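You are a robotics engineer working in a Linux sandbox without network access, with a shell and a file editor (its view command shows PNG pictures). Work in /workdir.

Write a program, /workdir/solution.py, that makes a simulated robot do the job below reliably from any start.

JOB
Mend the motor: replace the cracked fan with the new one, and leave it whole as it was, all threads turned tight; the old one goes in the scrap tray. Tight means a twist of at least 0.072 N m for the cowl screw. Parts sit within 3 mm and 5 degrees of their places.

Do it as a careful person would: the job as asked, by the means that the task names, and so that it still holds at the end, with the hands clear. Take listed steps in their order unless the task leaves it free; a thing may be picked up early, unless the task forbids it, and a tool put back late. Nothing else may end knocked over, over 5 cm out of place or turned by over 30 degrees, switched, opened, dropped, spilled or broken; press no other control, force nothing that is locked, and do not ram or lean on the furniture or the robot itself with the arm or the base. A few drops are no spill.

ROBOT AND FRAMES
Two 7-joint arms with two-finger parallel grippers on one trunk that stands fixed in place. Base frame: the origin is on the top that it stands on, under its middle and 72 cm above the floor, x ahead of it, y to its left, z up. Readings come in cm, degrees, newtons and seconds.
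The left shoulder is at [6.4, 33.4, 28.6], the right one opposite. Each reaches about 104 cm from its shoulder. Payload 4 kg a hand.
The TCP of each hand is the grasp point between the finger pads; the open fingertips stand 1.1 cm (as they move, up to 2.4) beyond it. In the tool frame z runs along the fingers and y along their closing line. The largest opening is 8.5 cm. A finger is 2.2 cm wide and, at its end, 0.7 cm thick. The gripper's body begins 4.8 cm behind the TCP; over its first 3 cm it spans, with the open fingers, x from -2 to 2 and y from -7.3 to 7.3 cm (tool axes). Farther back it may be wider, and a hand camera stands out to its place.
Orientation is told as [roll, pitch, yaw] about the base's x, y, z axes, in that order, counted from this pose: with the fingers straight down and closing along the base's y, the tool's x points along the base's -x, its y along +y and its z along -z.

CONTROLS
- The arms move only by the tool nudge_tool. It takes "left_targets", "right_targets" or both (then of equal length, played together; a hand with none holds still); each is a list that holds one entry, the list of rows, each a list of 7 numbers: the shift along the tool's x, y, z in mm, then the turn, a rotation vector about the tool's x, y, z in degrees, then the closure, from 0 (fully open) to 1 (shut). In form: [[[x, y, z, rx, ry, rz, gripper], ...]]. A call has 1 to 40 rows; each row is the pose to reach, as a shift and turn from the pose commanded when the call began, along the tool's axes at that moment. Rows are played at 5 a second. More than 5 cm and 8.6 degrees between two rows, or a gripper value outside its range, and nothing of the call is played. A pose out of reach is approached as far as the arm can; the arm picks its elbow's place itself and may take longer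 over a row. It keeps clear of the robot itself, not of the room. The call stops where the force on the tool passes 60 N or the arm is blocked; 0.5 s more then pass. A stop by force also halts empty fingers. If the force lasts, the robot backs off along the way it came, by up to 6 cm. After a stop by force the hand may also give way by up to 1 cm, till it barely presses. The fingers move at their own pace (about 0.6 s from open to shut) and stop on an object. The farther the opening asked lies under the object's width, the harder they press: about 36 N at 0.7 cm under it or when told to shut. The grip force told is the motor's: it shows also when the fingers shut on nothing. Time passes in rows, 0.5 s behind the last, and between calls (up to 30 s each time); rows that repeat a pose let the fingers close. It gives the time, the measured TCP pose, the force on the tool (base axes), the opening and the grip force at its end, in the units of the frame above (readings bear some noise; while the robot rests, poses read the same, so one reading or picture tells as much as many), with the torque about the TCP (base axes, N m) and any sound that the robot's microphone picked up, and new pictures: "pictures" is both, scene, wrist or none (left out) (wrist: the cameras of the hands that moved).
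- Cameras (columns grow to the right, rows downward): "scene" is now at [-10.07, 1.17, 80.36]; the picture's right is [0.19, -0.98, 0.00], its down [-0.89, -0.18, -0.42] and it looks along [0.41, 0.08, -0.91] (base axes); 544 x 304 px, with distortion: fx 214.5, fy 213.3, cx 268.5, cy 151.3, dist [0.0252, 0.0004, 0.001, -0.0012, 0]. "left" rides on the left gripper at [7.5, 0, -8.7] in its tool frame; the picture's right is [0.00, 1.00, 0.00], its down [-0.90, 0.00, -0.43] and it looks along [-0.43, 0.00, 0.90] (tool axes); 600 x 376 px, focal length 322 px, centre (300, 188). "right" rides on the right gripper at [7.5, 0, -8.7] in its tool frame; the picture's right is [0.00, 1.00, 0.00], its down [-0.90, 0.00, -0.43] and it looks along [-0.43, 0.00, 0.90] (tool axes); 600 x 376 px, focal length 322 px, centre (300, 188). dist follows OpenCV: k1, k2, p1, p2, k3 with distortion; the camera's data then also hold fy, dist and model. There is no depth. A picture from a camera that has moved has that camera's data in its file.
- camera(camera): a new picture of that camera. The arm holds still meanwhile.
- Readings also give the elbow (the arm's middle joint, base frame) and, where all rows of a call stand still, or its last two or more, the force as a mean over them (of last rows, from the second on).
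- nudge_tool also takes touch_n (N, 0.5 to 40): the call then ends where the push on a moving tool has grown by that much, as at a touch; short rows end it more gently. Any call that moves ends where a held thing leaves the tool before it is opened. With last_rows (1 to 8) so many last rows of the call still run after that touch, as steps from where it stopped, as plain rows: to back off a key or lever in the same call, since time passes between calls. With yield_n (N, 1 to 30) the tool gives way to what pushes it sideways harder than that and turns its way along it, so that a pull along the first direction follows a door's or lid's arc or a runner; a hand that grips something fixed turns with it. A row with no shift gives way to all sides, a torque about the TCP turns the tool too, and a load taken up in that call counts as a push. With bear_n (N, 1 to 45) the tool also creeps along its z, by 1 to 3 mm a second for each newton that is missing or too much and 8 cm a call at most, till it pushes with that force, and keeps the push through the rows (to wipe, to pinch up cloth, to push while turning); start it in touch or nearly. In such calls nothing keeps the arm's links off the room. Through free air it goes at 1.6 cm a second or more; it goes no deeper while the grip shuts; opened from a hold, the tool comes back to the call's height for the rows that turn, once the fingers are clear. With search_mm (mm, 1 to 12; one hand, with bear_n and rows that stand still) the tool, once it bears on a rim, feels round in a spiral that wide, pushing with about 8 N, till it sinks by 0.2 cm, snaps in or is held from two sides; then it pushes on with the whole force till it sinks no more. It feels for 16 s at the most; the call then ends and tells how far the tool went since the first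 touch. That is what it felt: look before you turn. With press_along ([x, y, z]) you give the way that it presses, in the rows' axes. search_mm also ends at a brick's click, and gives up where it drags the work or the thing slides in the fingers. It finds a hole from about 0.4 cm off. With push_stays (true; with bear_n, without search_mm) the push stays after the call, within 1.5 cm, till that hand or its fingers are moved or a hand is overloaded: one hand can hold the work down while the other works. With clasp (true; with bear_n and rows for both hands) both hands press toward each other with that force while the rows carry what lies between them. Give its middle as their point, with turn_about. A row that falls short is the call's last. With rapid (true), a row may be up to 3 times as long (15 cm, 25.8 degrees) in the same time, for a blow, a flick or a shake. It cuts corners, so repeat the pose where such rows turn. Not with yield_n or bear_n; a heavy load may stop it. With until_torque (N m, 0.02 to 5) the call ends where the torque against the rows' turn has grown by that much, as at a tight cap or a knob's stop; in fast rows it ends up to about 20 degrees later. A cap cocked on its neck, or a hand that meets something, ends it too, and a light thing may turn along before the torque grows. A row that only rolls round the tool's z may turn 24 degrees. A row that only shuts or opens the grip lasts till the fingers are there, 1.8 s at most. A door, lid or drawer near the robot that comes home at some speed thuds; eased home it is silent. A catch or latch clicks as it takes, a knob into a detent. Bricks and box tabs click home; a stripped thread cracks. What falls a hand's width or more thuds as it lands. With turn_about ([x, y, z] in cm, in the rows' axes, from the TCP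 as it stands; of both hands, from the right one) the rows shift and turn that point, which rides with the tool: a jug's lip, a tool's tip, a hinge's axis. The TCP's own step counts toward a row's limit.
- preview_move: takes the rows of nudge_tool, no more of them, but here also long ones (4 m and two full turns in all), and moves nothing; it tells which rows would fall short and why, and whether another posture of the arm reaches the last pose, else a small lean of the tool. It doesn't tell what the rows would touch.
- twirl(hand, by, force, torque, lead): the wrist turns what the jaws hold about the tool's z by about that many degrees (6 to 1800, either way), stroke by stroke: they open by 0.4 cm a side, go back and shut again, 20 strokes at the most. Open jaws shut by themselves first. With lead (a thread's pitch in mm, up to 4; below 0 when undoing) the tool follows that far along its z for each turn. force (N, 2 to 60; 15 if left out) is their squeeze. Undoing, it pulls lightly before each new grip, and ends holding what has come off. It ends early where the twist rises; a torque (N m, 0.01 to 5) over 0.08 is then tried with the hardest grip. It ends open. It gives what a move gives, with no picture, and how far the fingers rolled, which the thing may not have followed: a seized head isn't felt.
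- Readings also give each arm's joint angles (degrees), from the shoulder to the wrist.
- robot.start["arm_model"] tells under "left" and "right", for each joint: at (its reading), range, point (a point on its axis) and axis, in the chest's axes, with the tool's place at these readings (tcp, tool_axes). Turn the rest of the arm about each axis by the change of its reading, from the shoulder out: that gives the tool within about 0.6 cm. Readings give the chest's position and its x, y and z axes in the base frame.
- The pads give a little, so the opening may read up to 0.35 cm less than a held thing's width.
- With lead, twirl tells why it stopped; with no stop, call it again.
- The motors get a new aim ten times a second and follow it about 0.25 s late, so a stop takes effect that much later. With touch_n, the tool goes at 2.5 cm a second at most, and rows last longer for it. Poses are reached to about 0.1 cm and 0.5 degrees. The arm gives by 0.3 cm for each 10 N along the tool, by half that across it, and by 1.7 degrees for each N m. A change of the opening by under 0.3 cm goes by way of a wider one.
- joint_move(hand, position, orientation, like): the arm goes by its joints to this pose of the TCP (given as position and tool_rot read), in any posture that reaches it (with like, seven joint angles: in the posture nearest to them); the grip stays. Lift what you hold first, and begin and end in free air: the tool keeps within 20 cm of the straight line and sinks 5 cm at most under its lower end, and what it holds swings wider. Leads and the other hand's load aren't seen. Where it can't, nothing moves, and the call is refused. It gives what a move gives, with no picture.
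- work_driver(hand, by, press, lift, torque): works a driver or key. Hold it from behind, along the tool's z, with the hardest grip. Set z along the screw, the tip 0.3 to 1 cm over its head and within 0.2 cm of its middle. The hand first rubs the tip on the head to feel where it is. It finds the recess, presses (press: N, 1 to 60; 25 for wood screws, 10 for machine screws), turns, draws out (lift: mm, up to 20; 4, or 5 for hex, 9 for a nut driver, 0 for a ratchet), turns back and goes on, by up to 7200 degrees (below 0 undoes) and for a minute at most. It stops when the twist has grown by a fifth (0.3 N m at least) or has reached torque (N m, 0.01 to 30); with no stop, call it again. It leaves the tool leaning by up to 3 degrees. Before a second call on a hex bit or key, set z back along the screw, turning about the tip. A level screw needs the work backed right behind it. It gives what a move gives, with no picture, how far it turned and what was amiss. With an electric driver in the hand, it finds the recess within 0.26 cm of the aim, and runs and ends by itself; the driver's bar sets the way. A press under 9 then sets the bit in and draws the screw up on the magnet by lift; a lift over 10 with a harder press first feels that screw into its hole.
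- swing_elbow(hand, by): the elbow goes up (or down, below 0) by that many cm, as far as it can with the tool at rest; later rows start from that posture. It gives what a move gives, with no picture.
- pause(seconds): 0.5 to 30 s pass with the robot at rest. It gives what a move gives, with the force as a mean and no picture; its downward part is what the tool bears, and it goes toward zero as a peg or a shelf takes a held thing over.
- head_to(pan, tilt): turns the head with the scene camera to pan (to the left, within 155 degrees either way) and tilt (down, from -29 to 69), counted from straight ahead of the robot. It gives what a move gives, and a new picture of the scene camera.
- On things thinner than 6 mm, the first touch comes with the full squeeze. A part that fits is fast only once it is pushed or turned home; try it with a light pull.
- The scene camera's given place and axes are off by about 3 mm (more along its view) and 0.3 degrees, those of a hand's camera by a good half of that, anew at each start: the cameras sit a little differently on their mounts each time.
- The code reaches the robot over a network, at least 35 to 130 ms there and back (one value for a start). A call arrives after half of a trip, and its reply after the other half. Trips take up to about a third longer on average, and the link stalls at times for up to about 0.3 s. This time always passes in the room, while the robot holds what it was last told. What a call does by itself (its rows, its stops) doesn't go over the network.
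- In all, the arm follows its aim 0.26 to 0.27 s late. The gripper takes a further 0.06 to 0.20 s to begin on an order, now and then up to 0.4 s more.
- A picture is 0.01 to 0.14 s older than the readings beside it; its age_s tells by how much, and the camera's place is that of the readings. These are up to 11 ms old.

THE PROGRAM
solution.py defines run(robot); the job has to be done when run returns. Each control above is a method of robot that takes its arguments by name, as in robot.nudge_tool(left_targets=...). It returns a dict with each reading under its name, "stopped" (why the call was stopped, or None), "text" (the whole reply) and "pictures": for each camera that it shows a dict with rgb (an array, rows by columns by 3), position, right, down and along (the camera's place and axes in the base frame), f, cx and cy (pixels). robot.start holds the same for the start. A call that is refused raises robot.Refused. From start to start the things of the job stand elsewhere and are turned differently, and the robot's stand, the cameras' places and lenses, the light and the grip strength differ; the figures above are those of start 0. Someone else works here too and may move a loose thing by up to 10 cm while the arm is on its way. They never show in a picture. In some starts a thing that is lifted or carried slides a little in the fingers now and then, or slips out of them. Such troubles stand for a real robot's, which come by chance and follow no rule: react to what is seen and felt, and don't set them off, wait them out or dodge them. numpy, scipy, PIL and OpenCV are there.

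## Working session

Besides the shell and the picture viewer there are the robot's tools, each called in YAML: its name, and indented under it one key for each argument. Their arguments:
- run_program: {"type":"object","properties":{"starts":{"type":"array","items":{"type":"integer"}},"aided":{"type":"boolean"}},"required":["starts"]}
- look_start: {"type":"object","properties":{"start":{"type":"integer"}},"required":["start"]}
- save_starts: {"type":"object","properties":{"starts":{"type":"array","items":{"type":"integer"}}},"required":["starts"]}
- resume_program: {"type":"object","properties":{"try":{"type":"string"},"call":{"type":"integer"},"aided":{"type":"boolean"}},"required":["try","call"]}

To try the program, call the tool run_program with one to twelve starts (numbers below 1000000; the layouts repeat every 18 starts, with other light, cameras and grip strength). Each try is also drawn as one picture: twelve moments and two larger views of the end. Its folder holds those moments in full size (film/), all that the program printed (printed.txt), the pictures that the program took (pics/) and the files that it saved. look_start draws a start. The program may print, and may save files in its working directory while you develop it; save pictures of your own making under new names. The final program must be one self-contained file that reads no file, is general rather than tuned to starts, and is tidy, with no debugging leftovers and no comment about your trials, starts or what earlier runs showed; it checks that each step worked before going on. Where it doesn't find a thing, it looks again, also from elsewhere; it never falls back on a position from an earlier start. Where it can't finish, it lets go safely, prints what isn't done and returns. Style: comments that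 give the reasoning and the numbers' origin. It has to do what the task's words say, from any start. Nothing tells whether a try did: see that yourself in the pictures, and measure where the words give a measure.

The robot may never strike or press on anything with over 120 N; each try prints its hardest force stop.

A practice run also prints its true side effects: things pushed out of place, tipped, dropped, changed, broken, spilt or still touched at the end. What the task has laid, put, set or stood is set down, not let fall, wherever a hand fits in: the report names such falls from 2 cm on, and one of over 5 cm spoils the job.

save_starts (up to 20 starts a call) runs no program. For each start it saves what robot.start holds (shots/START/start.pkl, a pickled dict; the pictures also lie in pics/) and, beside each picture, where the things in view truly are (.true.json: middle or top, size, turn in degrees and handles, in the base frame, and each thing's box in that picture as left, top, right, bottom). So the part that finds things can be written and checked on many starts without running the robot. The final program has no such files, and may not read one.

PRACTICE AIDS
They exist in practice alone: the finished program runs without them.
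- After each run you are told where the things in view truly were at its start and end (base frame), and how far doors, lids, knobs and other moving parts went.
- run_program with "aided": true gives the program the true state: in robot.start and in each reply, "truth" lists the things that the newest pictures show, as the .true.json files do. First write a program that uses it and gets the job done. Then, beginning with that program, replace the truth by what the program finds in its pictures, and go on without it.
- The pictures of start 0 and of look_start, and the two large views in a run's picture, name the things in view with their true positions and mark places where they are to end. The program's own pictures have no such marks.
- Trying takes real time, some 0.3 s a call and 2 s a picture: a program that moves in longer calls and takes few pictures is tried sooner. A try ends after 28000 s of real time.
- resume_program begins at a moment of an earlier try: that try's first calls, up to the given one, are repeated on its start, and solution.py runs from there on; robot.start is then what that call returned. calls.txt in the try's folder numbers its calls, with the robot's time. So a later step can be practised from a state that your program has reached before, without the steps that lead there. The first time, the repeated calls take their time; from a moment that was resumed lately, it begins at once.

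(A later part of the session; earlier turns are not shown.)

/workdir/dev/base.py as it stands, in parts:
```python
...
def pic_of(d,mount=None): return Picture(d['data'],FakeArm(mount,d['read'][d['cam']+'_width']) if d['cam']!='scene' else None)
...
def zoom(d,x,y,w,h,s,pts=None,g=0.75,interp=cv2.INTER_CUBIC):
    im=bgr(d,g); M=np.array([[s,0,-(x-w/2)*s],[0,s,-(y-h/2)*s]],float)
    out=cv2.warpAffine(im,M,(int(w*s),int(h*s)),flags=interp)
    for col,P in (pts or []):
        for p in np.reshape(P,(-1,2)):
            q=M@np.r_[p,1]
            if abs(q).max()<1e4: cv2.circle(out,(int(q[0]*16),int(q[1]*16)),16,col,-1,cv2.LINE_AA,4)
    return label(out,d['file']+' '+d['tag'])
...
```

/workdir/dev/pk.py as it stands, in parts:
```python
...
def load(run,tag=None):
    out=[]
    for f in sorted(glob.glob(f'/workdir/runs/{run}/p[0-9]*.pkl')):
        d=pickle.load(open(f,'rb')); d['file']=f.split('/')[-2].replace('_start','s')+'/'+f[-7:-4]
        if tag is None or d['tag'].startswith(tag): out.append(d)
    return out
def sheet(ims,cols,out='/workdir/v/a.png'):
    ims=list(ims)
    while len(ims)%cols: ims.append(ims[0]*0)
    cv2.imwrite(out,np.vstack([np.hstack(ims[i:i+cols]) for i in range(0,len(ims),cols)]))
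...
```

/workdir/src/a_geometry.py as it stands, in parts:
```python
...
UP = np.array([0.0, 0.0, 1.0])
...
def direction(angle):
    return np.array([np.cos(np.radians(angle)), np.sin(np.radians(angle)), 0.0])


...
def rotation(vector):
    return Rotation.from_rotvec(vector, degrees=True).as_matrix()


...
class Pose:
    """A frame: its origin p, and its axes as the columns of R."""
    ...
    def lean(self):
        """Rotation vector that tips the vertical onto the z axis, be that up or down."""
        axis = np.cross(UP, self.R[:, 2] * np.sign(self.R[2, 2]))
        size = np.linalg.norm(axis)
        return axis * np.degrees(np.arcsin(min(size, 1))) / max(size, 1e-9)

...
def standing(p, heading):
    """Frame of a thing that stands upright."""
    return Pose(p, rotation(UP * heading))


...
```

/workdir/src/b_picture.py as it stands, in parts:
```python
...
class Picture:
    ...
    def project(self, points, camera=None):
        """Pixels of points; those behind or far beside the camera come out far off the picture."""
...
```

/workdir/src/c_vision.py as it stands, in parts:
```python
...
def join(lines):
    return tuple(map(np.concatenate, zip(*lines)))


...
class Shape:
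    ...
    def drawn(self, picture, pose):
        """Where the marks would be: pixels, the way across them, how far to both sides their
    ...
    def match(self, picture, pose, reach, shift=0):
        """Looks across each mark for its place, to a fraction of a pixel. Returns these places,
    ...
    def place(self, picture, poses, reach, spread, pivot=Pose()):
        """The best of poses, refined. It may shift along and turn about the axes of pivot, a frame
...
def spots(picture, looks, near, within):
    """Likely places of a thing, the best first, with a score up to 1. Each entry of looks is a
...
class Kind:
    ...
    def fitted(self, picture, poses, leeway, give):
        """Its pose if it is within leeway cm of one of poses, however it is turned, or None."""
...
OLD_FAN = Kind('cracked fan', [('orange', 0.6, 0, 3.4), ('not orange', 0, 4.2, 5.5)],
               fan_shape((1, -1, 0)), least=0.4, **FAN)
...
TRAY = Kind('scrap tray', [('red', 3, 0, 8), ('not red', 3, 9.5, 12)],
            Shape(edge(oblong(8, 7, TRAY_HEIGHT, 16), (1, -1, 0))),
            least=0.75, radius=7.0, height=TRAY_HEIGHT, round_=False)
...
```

```bash
cd /workdir; sed -n '/== scrap/,$p' runs/027_start43/log.txt | cut -c1-260; cat dev/pk.py
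```

```text
== scrap_old_fan
 21 192s r approach<take<scrap_old_fan [37.4 12.1 21.6] q [ 46  38 -17  71  11  73   0]
    on_motor cracked fan: [-0.04 -0.01 12.77] h-0.2 l[ 0.32 -0.04]
    shut 2.39
 22 200s r check_grip<take<scrap_old_fan [37.5 12.  21.6] q [ 46  38 -17  71  11  72   0]
    held cracked fan: [ 0.05 -0.08 -0.07] h0.7 l[-0.59 -0.99]
 23 203s r look_down<locate<scrap_old_fan [17.  17.6 28. ] q [ 65  32 -22  71  12  80 -11]
    find scrap tray near [18.  21.3]: None (3.3s)
 24 209s r look_down<locate<scrap_old_fan [ 6.6 17.4 28. ] q [ 82  29 -13  74   7  78 -64]
    find scrap tray near [10.  19.5]: None (3.5s)
 25 216s r look_down<locate<scrap_old_fan [24.1 13.2 28. ] q [ 55  29 -21  76  10  77  -2]
    find scrap tray near [25. 17.]: None (3.6s)
 26 221s s look_round<outlooks<guesses<locate<scrap_old_fan
 27 224s s look_round<outlooks<guesses<locate<scrap_old_fan
 28 225s s look_round<outlooks<guesses<locate<scrap_old_fan
 29 228s r look_down<locate<scrap_old_fan [24.2 20.6 27.8] q [ 62  39 -20  58  12  85  -4]
    find scrap tray near [25.5 24.5]: None (4.0s)
 30 234s r look_down<outlooks<guesses<locate<scrap_old_fan [16.9 17.5 42.1] q [ 69  32 -21  44  11 106  -9]
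 31 237s r look_down<locate<scrap_old_fan [19.6  9.5 28. ] q [ 57  22 -22  86   8  74  -5]
    find scrap tray near [20.5 13.5]: None (3.7s)
 32 244s r look_down<outlooks<guesses<locate<scrap_old_fan [27.  23.3 41.2] q [ 66  45 -18  20  14 111   2]
 33 247s r look_down<outlooks<guesses<locate<scrap_old_fan [26.   1.5 42.2] q [ 47  13 -18  71   4  97  -4]
 34 252s r look_down<outlooks<guesses<locate<scrap_old_fan [-15.2  23.1  41.1] q [105  45 -28  22  22 111 -11]
 35 258s r look_down<outlooks<guesses<locate<scrap_old_fan [47.4  2.2 42.1] q [ 36  36 -12  35   8 109   2]
    !! nudge_tool ["right hand out of reach, approached as far as the arm can: row 11 (row 11: the arm would meet the robot's body; short by 2.5 cm and 2.0 degrees)"]
Trying again, as the right arm did not arrive (out of reach).
    !! nudge_tool ["right hand out of reach, approached as far as the arm can: row 2 (row 2: the arm would meet the robot's body; short by 0.9 cm and 0.0 degrees)"]
    free spot [19.  6.  0.]
 36 272s r check_grip<bring<set_down<put_aside<let_go [18.9  5.7  9.5] q [ 55  33 -22 109  16  42  -8]
    held cracked fan: [-0.08  0.08 -0.19] h1.3 l[1.42 0.46]
    stop: stopped in row 5 (right hand): the force on the tool changed by as much as was asked; the  [19.01  6.09  8.52] [-0.2  0.   0.1]
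    free spot [-9. 17. -0.]
    stop: stopped in row 1 (right hand): the held thing left the tool; the commanded pose is now the [-9.09 17.02  9.4 ] [0.3 0.2 0.3]
 37 291s r approach<take<scrap_old_fan [37.5 11.8 21.4] q [ 45  38 -18  71  11  73   0]
    on_motor cracked fan: None (4.2s)
    find cracked fan near [37.4 12. ]: None
 38 297s r look_down<locate<approach<take<scrap_old_fan [37.4 12.2 22.3] q [ 46  38 -17  70  11  73  -3]
    on_motor cracked fan: None (3.9s)
    find cracked fan near [37.4 12. ]: None
 39 305s r look_down<locate<approach<take<scrap_old_fan [18.6  5.1 22.2] q [ 53  20 -25 102  10  61  -7]
    find cracked fan near [18.5  5. ]: None
 40 308s r look_down<locate<approach<take<scrap_old_fan [37.9 18.6 21.9] q [ 51  47 -17  54  12  82  -5]
    find cracked fan near [38.  18.5]: None
 41 311s s look_round<outlooks<guesses<locate<approach<take<scrap_old_f
 42 314s s look_round<outlooks<guesses<locate<approach<take<scrap_old_f
 43 316s s look_round<outlooks<guesses<locate<approach<take<scrap_old_f
 44 320s r look_down<locate<approach<take<scrap_old_fan [-9.1 17.  22.4] q [ 90  36 -30  77  18  72 -15]
    find cracked fan near [-9. 17.]: [-9.16 16.83  0.  ] h73.4 l[0. 0.]
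 45 322s r approach<take<scrap_old_fan [-9.  16.8  8.7] q [ 90  45 -27  88  24  53 -16]
    find cracked fan near [-9.2 16.8]: [-9.16 16.85  0.  ] h73.4 l[0. 0.]
    shut 2.39
 46 332s r check_grip<take<scrap_old_fan [-9.1 16.9  8.8] q [ 91  45 -27  88  24  53 -16]
    held cracked fan: [-0.03  0.02 -0.06] h0.0 l[ 0.82 -0.19]
 47 338s r look_down<locate<scrap_old_fan [17.  17.4 27.7] q [ 65  32 -23  71  12  79 -12]
    find scrap tray near [18.  21.3]: None (3.7s)
 48 345s r look_down<locate<scrap_old_fan [ 6.6 17.5 28.2] q [ 81  29 -14  74   7  78 -65]
    find scrap tray near [10.  19.5]: None (3.3s)
 49 351s r look_down<locate<scrap_old_fan [24.1 13.2 28.1] q [ 55  29 -22  76  10  78  -2]
    find scrap tray near [25. 17.]: None (3.2s)
 50 356s s look_round<outlooks<guesses<locate<scrap_old_fan
 51 358s s look_round<outlooks<guesses<locate<scrap_old_fan
 52 360s s look_round<outlooks<guesses<locate<scrap_old_fan
 53 363s r look_down<locate<scrap_old_fan [24.5 20.5 27.9] q [ 61  39 -21  58  13  85  -4]
    find scrap tray near [25.5 24.5]: None (2.9s)
 54 368s r look_down<outlooks<guesses<locate<scrap_old_fan [16.9 17.3 42. ] q [ 69  32 -21  45  12 105  -9]
 55 370s r look_down<outlooks<guesses<locate<scrap_old_fan [27.  23.3 41.2] q [ 66  46 -19  19  15 112   2]
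    !! nudge_tool ['right hand out of reach, approached as far as the arm can: row 20 (row 20: the arm would meet the other arm; short by 0.7 cm and 5.0 degrees)']
    !! nudge_tool ['right hand out of reach, approached as far as the arm can: row 2 (row 2: the arm would meet the other arm; short by 0.5 cm and 5.0 degrees)']
 898, in locate
    for place in guesses():
                 ~~~~~~~^^
  File "solution.py", line 892, in guesses
    for pictures in self.outlooks(arm, last.p * [1, 1, 0]):
                    ~~~~~~~~~~~~~^^^^^^^^^^^^^^^^^^^^^^^^^
  File "solution.py", line 882, in outlooks
    yield [self.look_down(arm or self.hand_for(place + 42 * UP, fine=False), place, 42.0)]
           ~~~~~~~~~~~~~~^^^^^^^^^^^^^^^^^^^^^^^^^^^^^^^^^^^^^^^^^^^^^^^^^^^^^^^^^^^^^^^^
  File "solution.py", line 867, in look_down
    arm.travel(pose)
    ~~~~~~~~~~^^^^^^
  File "solution.py", line 738, in travel
    self.move(*path, goal, stride=3.0 if self.load else 4.5)
    ~~~~~~~~~^^^^^^^^^^^^^^^^^^^^^^^^^^^^^^^^^^^^^^^^^^^^^^^
  File "solution.py", line 637, in move
    raise Trouble(f'the {self.name} arm did not arrive ({stopped or "out of reach"})')
<run_path>.Trouble: the right arm did not arrive (out of reach)

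nt angles: [-8.6, -9.0, 34.0, 92.4, 5.1, 94.7, -7.1]
left_elbow: [0.08, 32.8, 70.18]
right_position: [11.0, 28.32, 42.06]
right_tool_rot: [8.2, -2.9, 16.2]
right_contact_force: [-0.1, -0.6, -0.5]
right_moment: [0.01, 0.03, -0.02]
right_width: 2.39
right_grasp_force: 23.1
right_joint angles: [78.5, 44.1, -32.3, 23.4, 25.1, 106.5, 104.6]
right_elbow: [12.7, -4.36, 59.01]
right hand out of reach, approached as far as the arm can: row 2 (row 2: the arm would meet the other arm; short by 0.5 cm and 5.0 degrees)
right joints allow a turn about the tool's z of: [10.0, 0.0]
chest position: [0.0, -0.02, 28.59]
chest axes: [[1.0, 0.0, 0.0], [0.0, 1.0, 0.0], [0.0, 0.0, 1.0]]
head pan, tilt: [0.0, 65.0]
 56 376s l  [23.3 53.6 42.1] q [-9 -9 34 92  5 95 -7]
 57 376s r  [11.  28.3 42.1] q [ 78  44 -32  23  25 106 105]
Stopped: the right arm did not arrive (out of reach). Not done: put the cracked fan in the scrap tray; fit the new fan; put the cowl back; tighten the cowl screws and put the driver back
    !! nudge_tool ['right hand out of reach, approached as far as the arm can: row 4 (row 4: joint 6 at its end (1 is at the shoulder); short by 0.4 cm and 0.0 degrees)']
    free spot [ 15. -12.   0.]
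 58 387s r check_grip<bring<set_down<put_aside<let_go [ 15.  -11.7   9.5] q [ 54  18 -15 137   8  30 -40]
    held cracked fan: [-0.05 -0.08  0.01] h-0.0 l[-0.34 -0.36]
    stop: stopped in row 10 (right hand): the force on the tool changed by as much as was asked; the [ 15.22 -11.77   3.9 ] [-0.1  0.4 -0.7]
import pickle,glob,sys,cv2,numpy as np
def load(run,tag=None):
    out=[]
    for f in sorted(glob.glob(f'/workdir/runs/{run}/p[0-9]*.pkl')):
        d=pickle.load(open(f,'rb')); d['file']=f.split('/')[-2].replace('_start','s')+'/'+f[-7:-4]
        if tag is None or d['tag'].startswith(tag): out.append(d)
    return out
def sheet(ims,cols,out='/workdir/v/a.png'):
    ims=list(ims)
    while len(ims)%cols: ims.append(ims[0]*0)
    cv2.imwrite(out,np.vstack([np.hstack(ims[i:i+cols]) for i in range(0,len(ims),cols)]))
def bgr(d,g=0.75): return np.ascontiguousarray((255*(d['data']['rgb'][:,:,::-1]/255.)**g).astype(np.uint8))
def label(im,t): cv2.putText(im,t,(3,12),0,0.42,(0,255,255),1); return im
if __name__=='__main__':
    ds=load(sys.argv[1]); sc=float(sys.argv[2]); cols=int(sys.argv[3])
    if len(sys.argv)>4:
        ids=[int(x) for x in sys.argv[4].split(',')]; ds=[d for d in ds if int(d['file'][-3:]) in ids]
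    sheet([label(cv2.resize(bgr(d),(int(600*sc),int(376*sc)),interpolation=cv2.INTER_AREA),d['file'][-3:]+' '+d['tag']) for d in ds],cols)
```

```bash
cd /workdir; python3 dev/pk.py 027_start43 0.8 3 23,24,25 && cp v/a.png v/b.png; python3 dev/pk.py 027_start42 0.8 3 26,27,28,29,37,49; python3 -c "
import cv2,numpy as np
cv2.imwrite('v/a.png',np.vstack([cv2.imread('v/b.png'),cv2.imread('v/a.png')]))"; grep -n "tray" runs/027_start43/log.txt | head -5
```

```text
17:    find scrap tray near [37.4 12. ]: None (2.2s)
18:    find scrap tray near [37.4 12. ]: [18.02 21.3   0.  ] h19.4 l[0. 0.]
62:    find scrap tray near [18.  21.3]: None (3.3s)
64:    find scrap tray near [10.  19.5]: None (3.5s)
66:    find scrap tray near [25. 17.]: None (3.6s)
```

View /workdir/v/a.png

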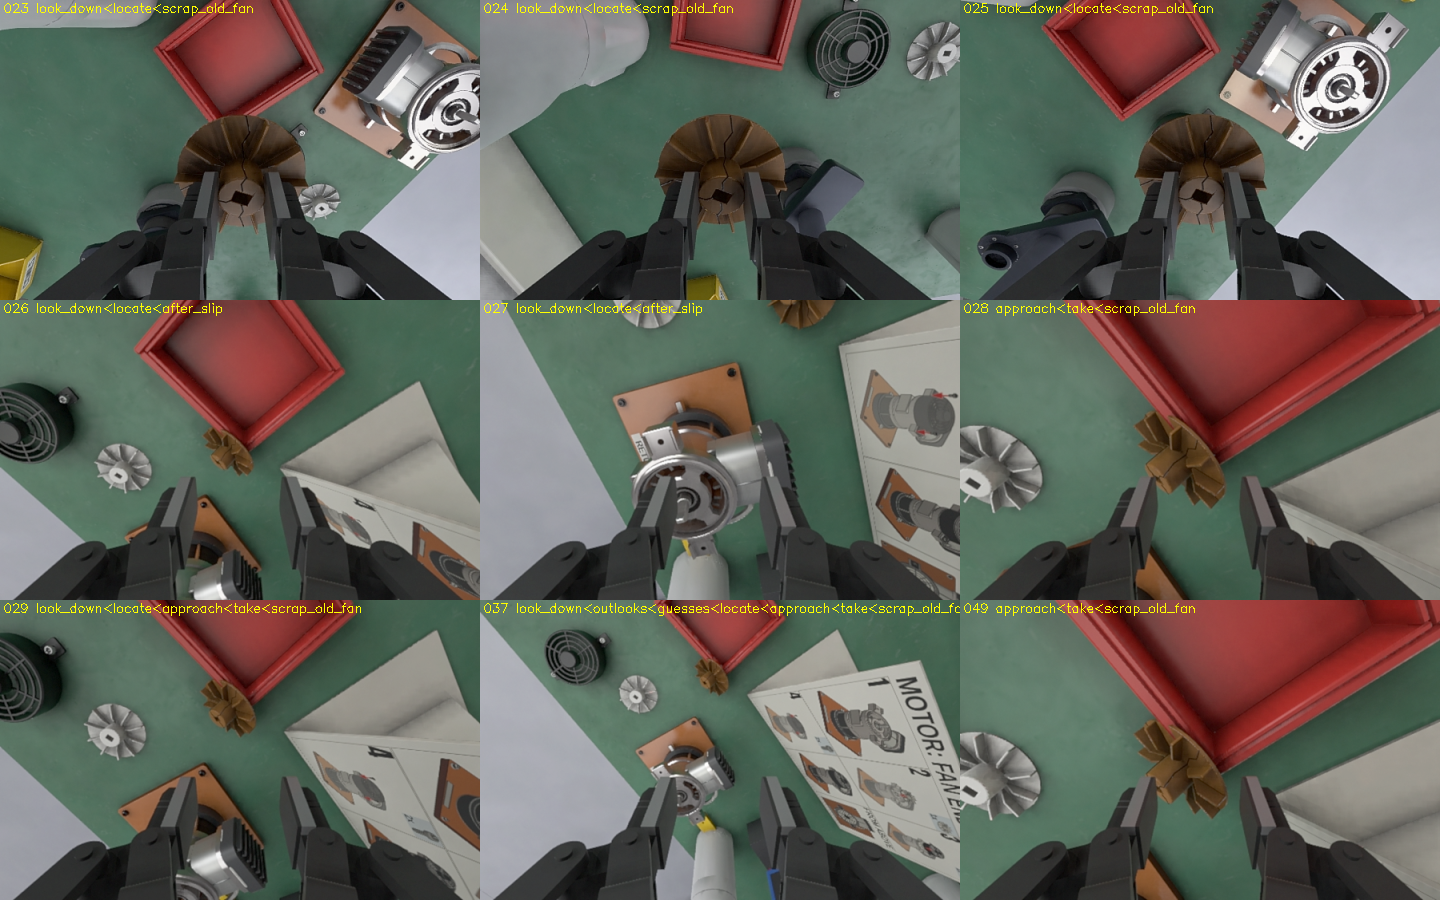

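```bash
cd /workdir; python3 dev/pk.py 027_start42 0.8 3 1,2,3,32,33,74,47,48,44; sed -n 1,14p runs/027_start42/log.txt | cut -c1-200; grep -n "right_targets" runs/027_start42/calls.txt | cut -c1-200 | head
```

```text
== survey
  1   1s s look_round<survey
  2   4s s look_round<survey
  3   6s s look_round<survey
  4  12s l look_down<locate<survey [26.  43.8 37. ] q [  2 -14  22 106   6  87 -11]
    find motor near [26. 44.]: [26.18 44.69  0.  ] h45.1 l[0. 0.] (4.7s)
  5  19s l calibrate<survey [26.2 44.6 44.8] q [  2 -12  23  90   5 101  -8]
  6  24s l calibrate<survey [26.1 45.  45.2] q [ -20  -11    8   89    2  101 -122]
  7  26s l calibrate<survey [26.2 44.6 31. ] q [ -21  -10    8  115    1   75 -122]
  8  30s l calibrate<survey [26.  44.7 31. ] q [ -1 -12  24 115   5  75  -7]
  9  35s l calibrate<survey [26.4 44.7 31. ] q [ 25 -16  42 116  11  76 103]
 10  37s l calibrate<survey [26.2 44.6 45.2] q [ 25 -16  37  90  10 103 102]
    calibrated left mount [ 0.07 -0.01  0.17 -0.03  0.14  0.18] motor [26.2  44.51  0.  ] h44.8 l[0. 0.] (11.0s)
    find driver near [26.2 44.5]: [11.61 20.41  0.72] h43.1 l[-0.18  1.28]
```

View /workdir/v/a.png

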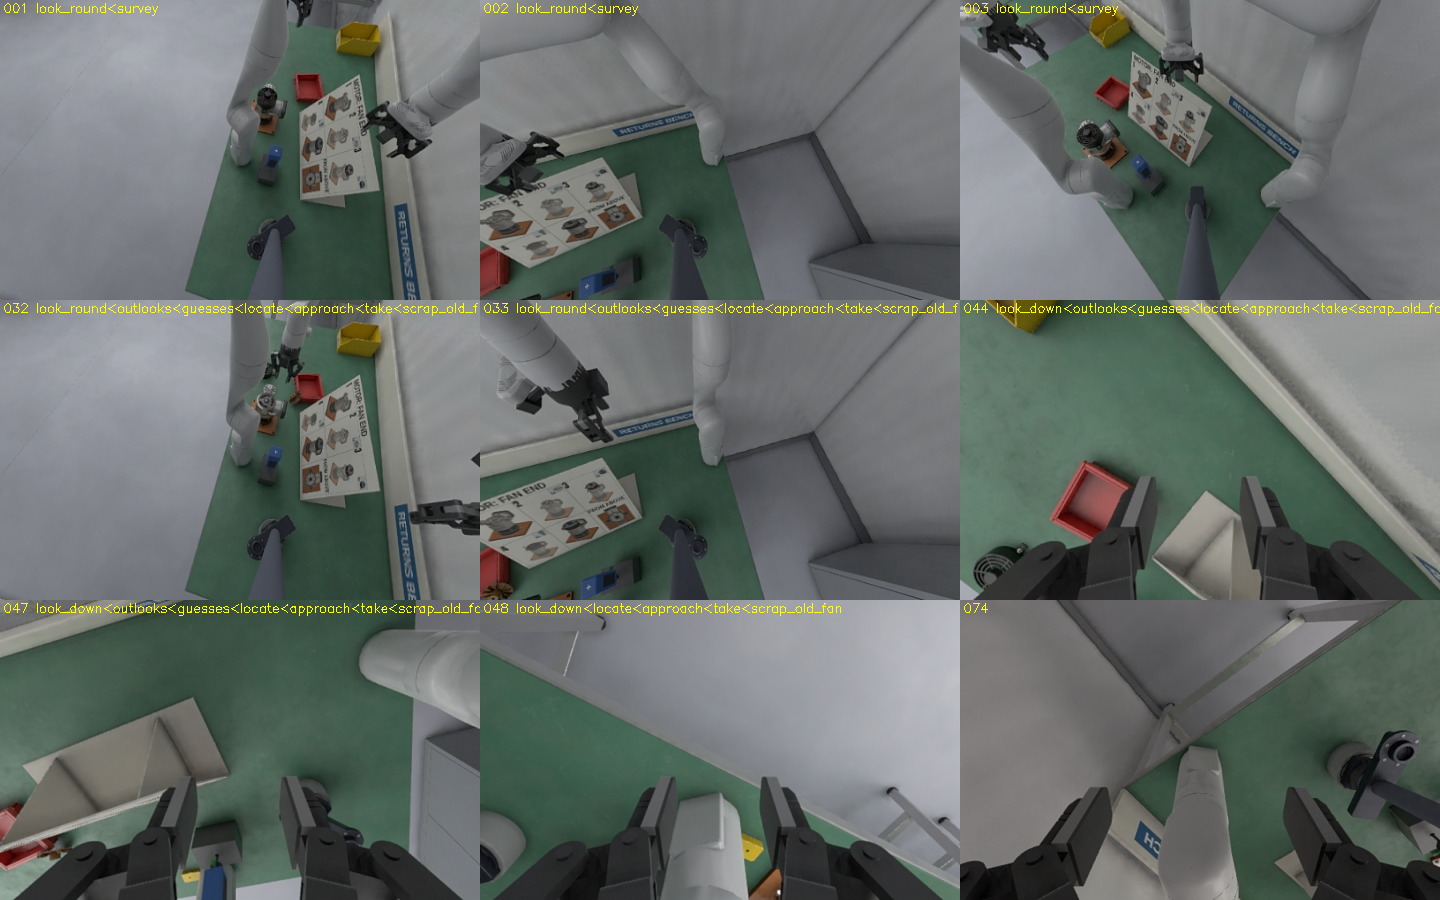

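```bash
cd /workdir; cat > dev/t11.py <<'E'
from base import *
ims=[]
for run,n in (('027_start43',23),('027_start43',25),('027_start34',23),('022_start3',23),('024_start22',23),('027_start33',23)):
    d=[x for x in load(run) if x['file'].endswith('%03d'%n)][0]
    pic=pic_of(d,d['mount']); w=Pose(*d['where']['scrap tray'])
    sp=spots(pic,TRAY.looks,w.p,14)
    TRAY.least=0
    f=TRAY.fitted(pic,[standing(sp[0][1],0)],2.0,TRAY.give)
    pose,share=TRAY.shape.place(pic,[w],8,TRAY.give)
    _,s2=TRAY.shape.place(pic,[f],0,TRAY.give)
    print(run,n,d['tag'][:12],'known',w.p,round(w.heading),'spot',[(round(float(s),2),p[:2]) for s,p in sp[:1]],'fit',f.p,round(f.heading),round(s2,2),'from known',pose.p,round(share,2))
    px,ac,si,sh=TRAY.shape.drawn(pic,pose); pl,_,wt=TRAY.shape.match(pic,pose,2.0)
    c=pic.project(w([0,0,4.]))
    ims.append(zoom(d,c[0],max(c[1],75),240,170,2,[((0,255,0),px[wt>0.4]),((255,0,0),px[sh&(wt<=0.4)])]))
sheet(ims,3)
E
python3 dev/t11.py; python3 - <<'E'
import pickle
d=pickle.load(open('/workdir/runs/026_start26/p102.pkl','rb'))
for t in d['truth']:
    if 'screw' in t['name'] and 'cowl' in t['name']: print(t)
E
```

```text
027_start43 23 look_down<lo known [18.021 21.298  0.   ] 19 spot [(0.74, array([17.521, 20.798]))] fit [17.84  21.341  0.   ] 20 0.53 from known [17.859 21.353  0.   ] 0.51
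027_start43 25 look_down<lo known [18.021 21.298  0.   ] 19 spot [(0.67, array([17.521, 20.298]))] fit [18.057 21.431  0.   ] 19 0.72 from known [18.058 21.431  0.   ] 0.72
027_start34 23 look_down<lo known [58.406 41.757  0.   ] 21 spot [(0.73, array([56.906, 41.257]))] fit [58.606 41.863  0.   ] 21 0.72 from known [58.604 41.863  0.   ] 0.72
022_start3 23 look_down<lo known [52.    39.123  0.   ] 10 spot [(0.76, array([51.   , 38.623]))] fit [52.101 39.025  0.   ] 10 0.73 from known [52.92  39.164  0.   ] 0.7
024_start22 23 look_down<lo known [ 16.315 -22.867   0.   ] 138 spot [(0.73, array([ 15.815, -21.867]))] fit [ 16.41  -22.899   0.   ] 138 0.73 from known [ 16.42  -22.908   0.   ] 0.73
027_start33 23 look_down<lo known [57.662 56.357  0.   ] 16 spot [(0.77, array([56.662, 55.857]))] fit [57.757 56.497  0.   ] 16 0.82 from known [57.757 56.497  0.   ] 0.82
{'name': 'cowl screw', 'centre': [24.5, 6.1, 0.6], 'size': [0.9, 0.9, 1.4], 'yaw': 69.0, 'tilt': 60, 'foot_top_z': [-0.2, 1.5]}
{'name': 'cowl screw', 'centre': [30.3, 20.5, 0.4], 'size': [0.9, 0.9, 1.4], 'yaw': 74.0, 'tilt': 76, 'foot_top_z': [-0.4, 1.1]}
```

View /workdir/v/a.png

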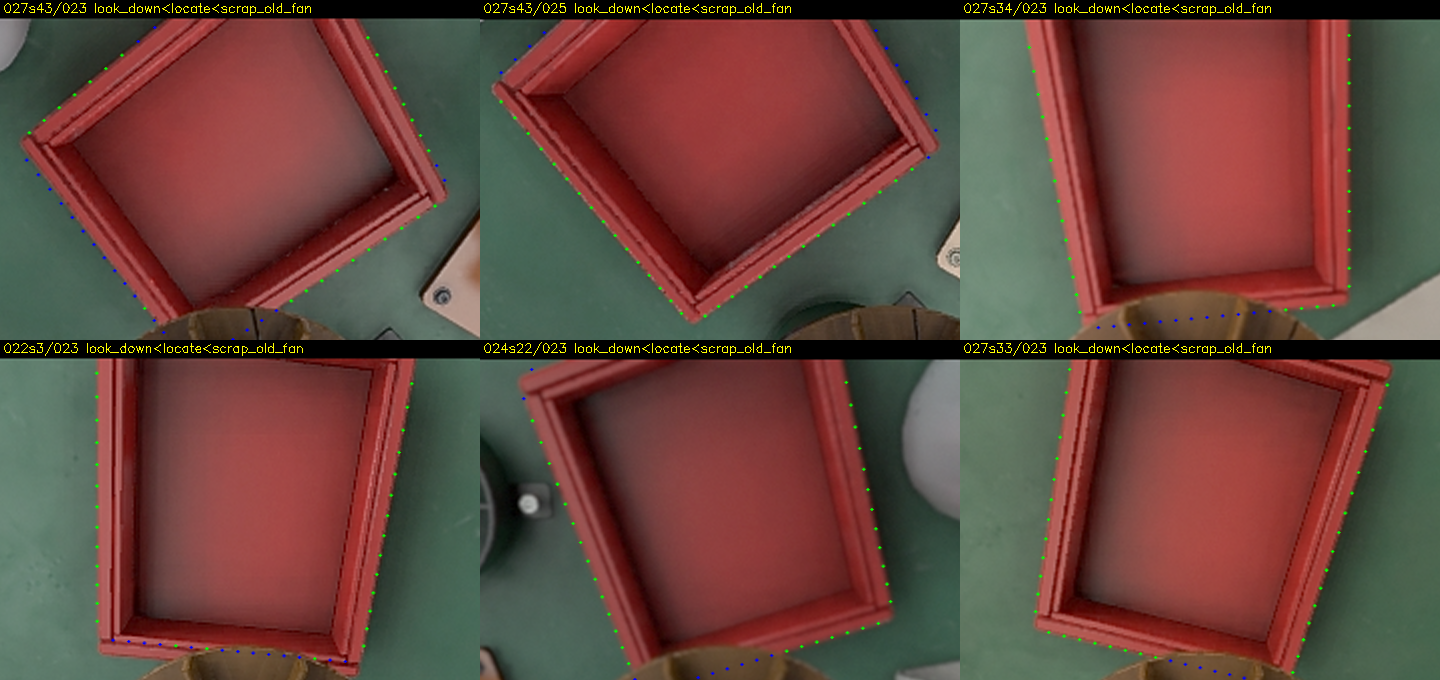

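```bash
cd /workdir; grep -n "slipped" -A12 runs/022_start2/log.txt | cut -c1-150 | head -20; cat > dev/t12.py <<'E'
from base import *
import time
def spots2(picture, looks, near, within, lift):
    return spots(picture, [(c, z + lift, a, b) for c, z, a, b in looks], near, within)
def leans(most):
    return [tilt * direction(a) for tilt in range(0, most + 1, 15) for a in np.linspace(0, 360, int(22 * np.sin(np.radians(tilt))) + 1, endpoint=False)]
def fallen(kind, picture, near, within):
    out=[]
    middle = UP * kind.looks[0][1]
    for lift in (0.4, 1.5, 2.7, 4, 5.5, 7, 10, 13, 15):
        for score, place in spots2(picture, kind.looks[:2], near, within, lift)[:1]:
            if score < 0.25: continue
            poses = [Pose(place + lift * UP + middle, rotation(lean)) @ Pose(-middle) for lean in leans(75 if lift < 4.5 else 30)
                     if kind.radius * np.sin(np.radians(np.linalg.norm(lean))) < lift + 1]
            t=time.time(); least=kind.least; kind.least=0
            pose = kind.fitted(picture, poses, 0.9, (1, 1, 1, 10, 10, 10))
            _, share = kind.shape.place(picture, [pose], 0, (1e-3,)*6); kind.least=least
            out.append((share, lift, score, pose, time.time()-t))
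    return out
ims=[]
for run,ns in (('027_start42',(26,27,28,29,37,58)),('022_start2',(24,25))):
  for d in load(run):
    if int(d['file'][-3:]) not in ns or d['cam']=='scene': continue
    pic=pic_of(d,d['mount']); near=Pose(*d['where']['cracked fan']).p
    if '42' in run: near=np.array([45.7,44.4,0])
    r=fallen(OLD_FAN,pic,near,10)
    print(d['file'],d['T'].get('cracked fan',{}).get('centre'))
    for share,lift,score,pose,t in r: print('   %.2f lift %.1f score %.2f'%(share,lift,score),pose([0,0,1.1]).round(1),pose.lean[:2].round(),'%.1fs'%t)
    if r:
        pose=max(r,key=lambda x:x[0])[3]; px,ac,si,sh=OLD_FAN.shape.drawn(pic,pose); pl,_,wt=OLD_FAN.shape.match(pic,pose,2.0); c=pic.project(pose.p)
        ims.append(zoom(d,c[0],c[1],140,140,2.5,[((0,255,0),px[wt>0.4]),((255,0,0),px[sh&(wt<=0.4)])]))
sheet(ims,4)
E
python3 dev/t12.py
```

```text
64:The cracked fan slipped out of the fingers; picking it up again.
65- 23 238s l look_down<locate<after_slip [10.8 16.7 22. ] q [ 30 -16 -32 134  -9  60  18]
66-    find cracked fan near [10.9 16.3]: None
67- 24 241s l look_down<locate<after_slip [19.1 17.8 22.5] q [ 19  -9 -25 130  -5  58   5]
68-    find cracked fan near [19. 18.]: [17.17 17.59 -0.  ] h12.0 l[0. 0.]
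69- 25 251s r approach<take<scrap_old_fan [17.  17.6  8.8] q [ 71  42 -11  88  10  51  -1]
70-    find cracked fan near [17.2 17.6]: None
71- 26 254s r look_down<locate<approach<take<scrap_old_fan [17.1 17.6 22. ] q [ 71  33 -11  79   6  69  -7]
72-    find cracked fan near [17.2 17.6]: None
73- 27 257s r look_down<locate<approach<take<scrap_old_fan [38.  18.3 22.3] q [56 45 -4 55  3 80  0]
74-    find cracked fan near [38.  18.5]: None
75- 28 260s r look_down<locate<approach<take<scrap_old_fan [42.  11.4 22.2] q [50 39 -1 66  1 75 -6]
76-    find cracked fan near [42.  11.5]: None
027s42/026 None
   0.21 lift 0.4 score 0.64 [46.1 43.8  0.5] [-8. 15.] 0.4s
   0.46 lift 1.5 score 0.62 [45.8 44.5  3.6] [-29. -32.] 0.6s
   0.52 lift 2.7 score 0.55 [46.  44.5  3.9] [-31. -35.] 1.3s
   0.50 lift 4.0 score 0.52 [46.  44.5  3.9] [-31. -36.] 1.4s
   0.18 lift 5.5 score 0.48 [47.9 43.5  5.3] [  6. -12.] 0.7s
   0.26 lift 7.0 score 0.44 [49.3 44.2  6.7] [ 11. -28.] 0.6s
   0.16 lift 10.0 score 0.41 [37.8 43.2 10.6] [ -3. -11.] 0.5s
   0.13 lift 13.0 score 0.34 [42.5 44.5 14.4] [-19. -10.] 0.6s
   0.10 lift 15.0 score 0.29 [45.1 45.  16.7] [-37. -18.] 0.8s
027s42/027 None
   0.13 lift 0.4 score 0.32 [35.9 45.7  1.9] [ 8. 28.] 0.4s
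   0.12 lift 1.5 score 0.32 [35.9 45.7  2.9] [ 5. 32.] 0.6s
   0.00 lift 2.7 score 0.34 [35.9 46.   3.7] [ 56. -59.] 1.4s
   0.00 lift 4.0 score 0.35 [35.8 45.1  4.7] [ 49. -57.] 1.4s
   0.17 lift 5.5 score 0.39 [36.  45.9  5. ] [ 3. 44.] 0.7s
   0.17 lift 7.0 score 0.39 [36.3 46.2  6.2] [16. 32.] 0.7s
   0.21 lift 10.0 score 0.44 [36.5 46.7 10. ] [23. 48.] 0.8s
   0.12 lift 13.0 score 0.43 [36.8 46.7 12.9] [ 2. 45.] 1.1s
   0.12 lift 15.0 score 0.42 [34.7 47.9 16.1] [ -6. -23.] 1.5s
027s42/028 None
   0.18 lift 0.4 score 0.62 [44.5 43.2 -0.1] [10.  1.] 0.6s
   0.16 lift 1.5 score 0.56 [45.1 44.2  2.7] [-30.  -1.] 1.1s
   0.32 lift 2.7 score 0.52 [45.8 44.4  3.7] [-32. -32.] 3.9s
   0.25 lift 4.0 score 0.46 [46.3 44.7  4.4] [-31. -35.] 5.0s
   0.10 lift 5.5 score 0.35 [46.7 45.1  6.2] [ -7. -30.] 1.7s
   0.11 lift 7.0 score 0.28 [47.6 45.5  7.9] [ 17. -30.] 2.0s
027s42/029 None
   0.20 lift 0.4 score 0.74 [46.5 42.9  1.8] [5. 7.] 0.5s
   0.46 lift 1.5 score 0.71 [45.7 44.4  3.6] [-30. -33.] 0.6s
   0.52 lift 2.7 score 0.64 [45.7 44.4  3.4] [-32. -37.] 1.4s
   0.52 lift 4.0 score 0.60 [45.7 44.4  3.6] [-32. -36.] 1.8s
   0.19 lift 5.5 score 0.52 [47.8 43.1  6.9] [  8. -16.] 0.9s
   0.19 lift 7.0 score 0.47 [48.8 43.   7.2] [ 5. 11.] 0.9s
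   0.27 lift 10.0 score 0.37 [39.  44.9 11.3] [-19. -27.] 0.8s
   0.09 lift 13.0 score 0.34 [41.4 43.5 15.5] [-48. -26.] 1.0s
   0.06 lift 15.0 score 0.29 [42.2 44.7 16.4] [-19. -33.] 1.1s
027s42/037 None
   0.27 lift 0.4 score 0.73 [47.1 43.   1.9] [11. 11.] 0.5s
   0.57 lift 1.5 score 0.69 [45.8 44.4  3.9] [-31. -35.] 0.6s
   0.57 lift 2.7 score 0.69 [45.8 44.4  3.8] [-31. -35.] 1.1s
   0.57 lift 4.0 score 0.61 [45.8 44.4  3.8] [-31. -35.] 0.9s
   0.21 lift 5.5 score 0.60 [35.3 44.9  8.3] [-11. -29.] 0.7s
   0.21 lift 7.0 score 0.66 [35.3 44.9  8.4] [-13. -30.] 0.6s
   0.26 lift 10.0 score 0.70 [35.4 44.9  8.7] [-11. -28.] 0.5s
   0.17 lift 13.0 score 0.65 [36.7 44.8 11.5] [ -4. -29.] 0.6s
   0.26 lift 15.0 score 0.60 [38.5 45.5 18.5] [ 12. -11.] 0.6s
027s42/058 None
   0.31 lift 0.4 score 0.71 [46.6 42.9  0.2] [17. 24.] 0.4s
   0.60 lift 1.5 score 0.71 [45.8 44.4  3.8] [-31. -35.] 0.5s
   0.60 lift 2.7 score 0.66 [45.8 44.4  3.8] [-31. -36.] 1.0s
   0.60 lift 4.0 score 0.65 [45.8 44.4  3.8] [-31. -35.] 1.0s
   0.23 lift 5.5 score 0.59 [35.3 44.9  8.2] [-14. -32.] 0.7s
   0.25 lift 7.0 score 0.67 [35.3 44.9  8.2] [-15. -33.] 0.7s
   0.20 lift 10.0 score 0.69 [35.3 45.   8.4] [-10. -28.] 0.6s
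   0.20 lift 13.0 score 0.66 [37.6 46.4 16.2] [-38.  14.] 0.7s
   0.21 lift 15.0 score 0.62 [38.3 44.9 17.8] [-17. -23.] 0.6s
022s2/024 [18.2, 16.9, 5.1]
   0.75 lift 0.4 score 0.96 [18.2 16.8  5.4] [-0.  1.] 0.6s
   0.75 lift 1.5 score 1.00 [18.2 16.8  5.4] [-0.  1.] 0.8s
   0.75 lift 2.7 score 1.00 [18.2 16.8  5.4] [-0.  1.] 1.8s
   0.75 lift 4.0 score 0.99 [18.2 16.8  5.4] [-0.  1.] 2.0s
   0.75 lift 5.5 score 0.94 [18.2 16.8  5.4] [-0.  1.] 0.9s
   0.75 lift 7.0 score 0.89 [18.2 16.8  5.4] [-0.  1.] 0.9s
   0.25 lift 10.0 score 0.66 [19.9 15.5 10.8] [-21. -18.] 0.9s
   0.21 lift 13.0 score 0.48 [19.6 14.8 14.9] [-17.  -4.] 1.1s
   0.17 lift 15.0 score 0.38 [19.7 14.2 16.4] [10. 14.] 1.2s
022s2/025 [18.2, 16.9, 5.1]
   0.17 lift 0.4 score 0.63 [17.9 16.7  1.7] [15. -2.] 0.6s
   0.21 lift 1.5 score 0.58 [18.1 17.   2.6] [-9.  8.] 1.3s
   0.00 lift 2.7 score 0.58 [17.7 16.7  3.6] [60.  0.] 4.9s
   0.52 lift 4.0 score 0.57 [18.2 17.3  5.5] [-1.  2.] 5.9s
   0.25 lift 5.5 score 0.52 [18.2 18.4  6.7] [12. -1.] 1.7s
   0.16 lift 7.0 score 0.38 [18.1 19.2  7.7] [16.  2.] 2.2s
```

View /workdir/v/a.png

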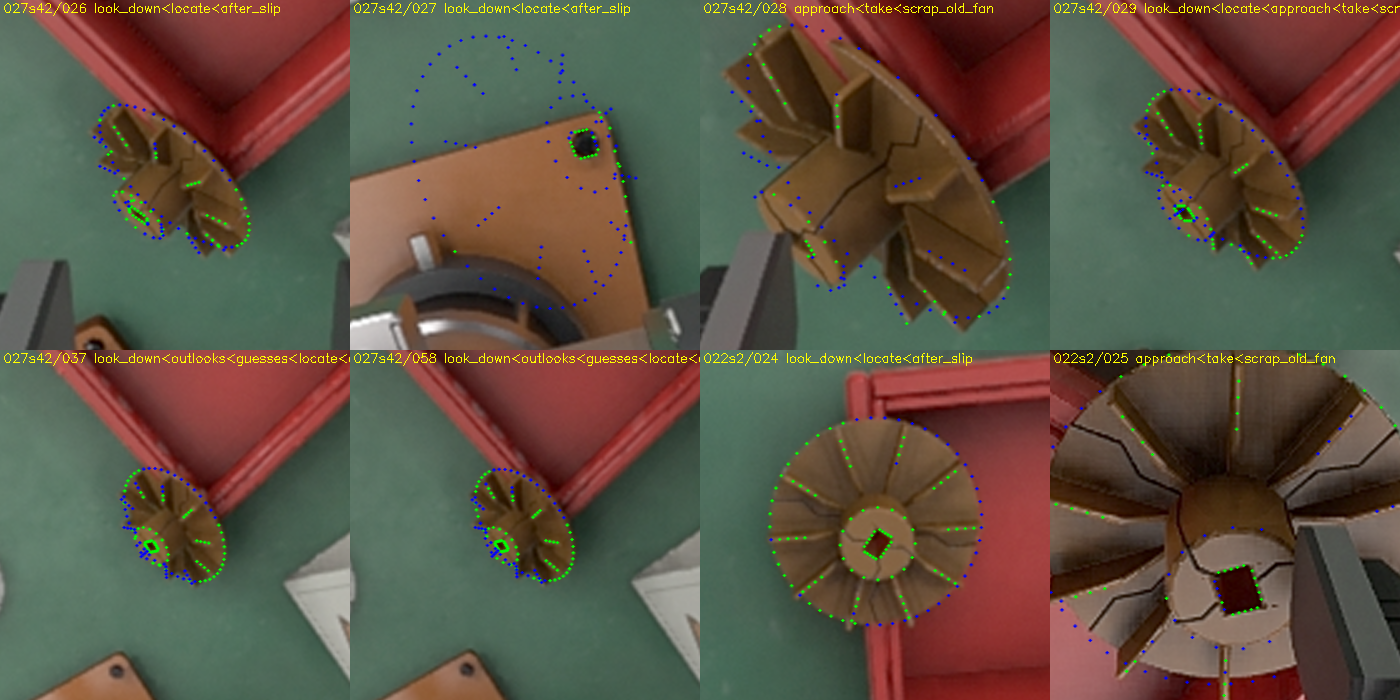

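```bash
cd /workdir; python3 - <<'E'
import pickle,glob,numpy as np,re
for r in sorted(glob.glob('runs/02[247]_start*')):
    out=[]; prev={}
    for f in sorted(glob.glob(r+'/p0*.pkl')):
        d=pickle.load(open(f,'rb'))
        for a,sh in (('left',(6.4,33.4)),('right',(6.4,-33.4))):
            p=np.array(d['read'][a+'_position']); q=d['read'][a+'_joint angles']
            if a in prev and d['cam']!=a and np.linalg.norm(p-prev[a])>3 and abs(p[2]-42)<0.5:
                b=lambda p:(round(np.degrees(np.arctan2(p[1]-sh[1],p[0]-sh[0]))),round(np.hypot(p[1]-sh[1],p[0]-sh[0])))
                out.append('%s%s %s>%s q3 %d'%(f[-6:-4],a[0],b(prev[a]),b(p),q[2]))
            prev[a]=p
    n=int(r.split('start')[1])%18
    if out: print(r[5:],'A' if n in(0,2,7,8) else 'C' if n in (4,10,11,12,13) else 'B',' | '.join(out)[:230])
E
```

```text
022_start10 C 14r (29, 30)>(-50, 26) q3 33
022_start11 C 17r (26, 41)>(-50, 26) q3 34
022_start12 C 14r (35, 35)>(-50, 26) q3 11
022_start13 C 04l (-38, 38)>(19, 26) q3 6 | 05r (67, 39)>(-20, 27) q3 21 | 17r (-20, 27)>(-50, 26) q3 34
022_start2 A 04r (45, 44)>(41, 27) q3 4 | 17r (41, 27)>(-9, 26) q3 27 | 25l (-51, 20)>(51, 27) q3 28
022_start3 B 17r (52, 50)>(51, 27) q3 7
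022_start7 A 04r (36, 49)>(21, 27) q3 8 | 21l (-64, 30)>(50, 26) q3 28 | 26r (78, 56)>(-30, 27) q3 35
022_start8 A 04r (49, 48)>(51, 27) q3 10 | 17r (51, 27)>(-9, 26) q3 39 | 21l (-46, 32)>(50, 26) q3 24 | 26r (76, 59)>(-9, 27) q3 43
024_start19 B 17r (52, 50)>(51, 27) q3 7
024_start20 A 04r (46, 45)>(51, 27) q3 1 | 17r (51, 27)>(-10, 27) q3 29
024_start21 B 17r (53, 51)>(51, 27) q3 7
024_start22 C 17r (10, 31)>(-50, 26) q3 26
024_start25 A 04r (47, 45)>(21, 27) q3 6 | 21l (-65, 30)>(50, 27) q3 27 | 26r (78, 56)>(-30, 27) q3 34
024_start26 A 04r (38, 51)>(41, 27) q3 1 | 17r (41, 27)>(-9, 27) q3 25 | 21l (-46, 32)>(50, 26) q3 25 | 26r (76, 59)>(-9, 27) q3 28
024_start28 C 17r (21, 37)>(-50, 26) q3 35
024_start29 C 04r (39, 39)>(21, 27) q3 -5 | 17r (21, 27)>(-50, 26) q3 29
024_start30 C 04l (-29, 30)>(50, 26) q3 33 | 05r (78, 44)>(11, 27) q3 22 | 17r (11, 27)>(-50, 27) q3 49
027_start31 C 04l (-40, 40)>(20, 27) q3 12 | 05r (68, 40)>(-20, 26) q3 20 | 17r (-20, 26)>(-50, 26) q3 33
027_start37 B 17r (48, 46)>(51, 27) q3 4
027_start38 A 04r (51, 49)>(31, 27) q3 18 | 17r (31, 27)>(-9, 26) q3 35
027_start40 C 04l (-37, 37)>(19, 27) q3 13 | 05r (66, 40)>(-19, 26) q3 18 | 17r (-19, 26)>(-50, 26) q3 32
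027_start42 B 12r (51, 49)>(51, 27) q3 6 | 39r (51, 27)>(150, 28) q3 -47 | 49r (150, 28)>(-173, 21) q3 -41
027_start43 A 04r (34, 47)>(21, 27) q3 -1 | 21l (-65, 30)>(50, 26) q3 34 | 56r (70, 60)>(86, 62) q3 -32
```

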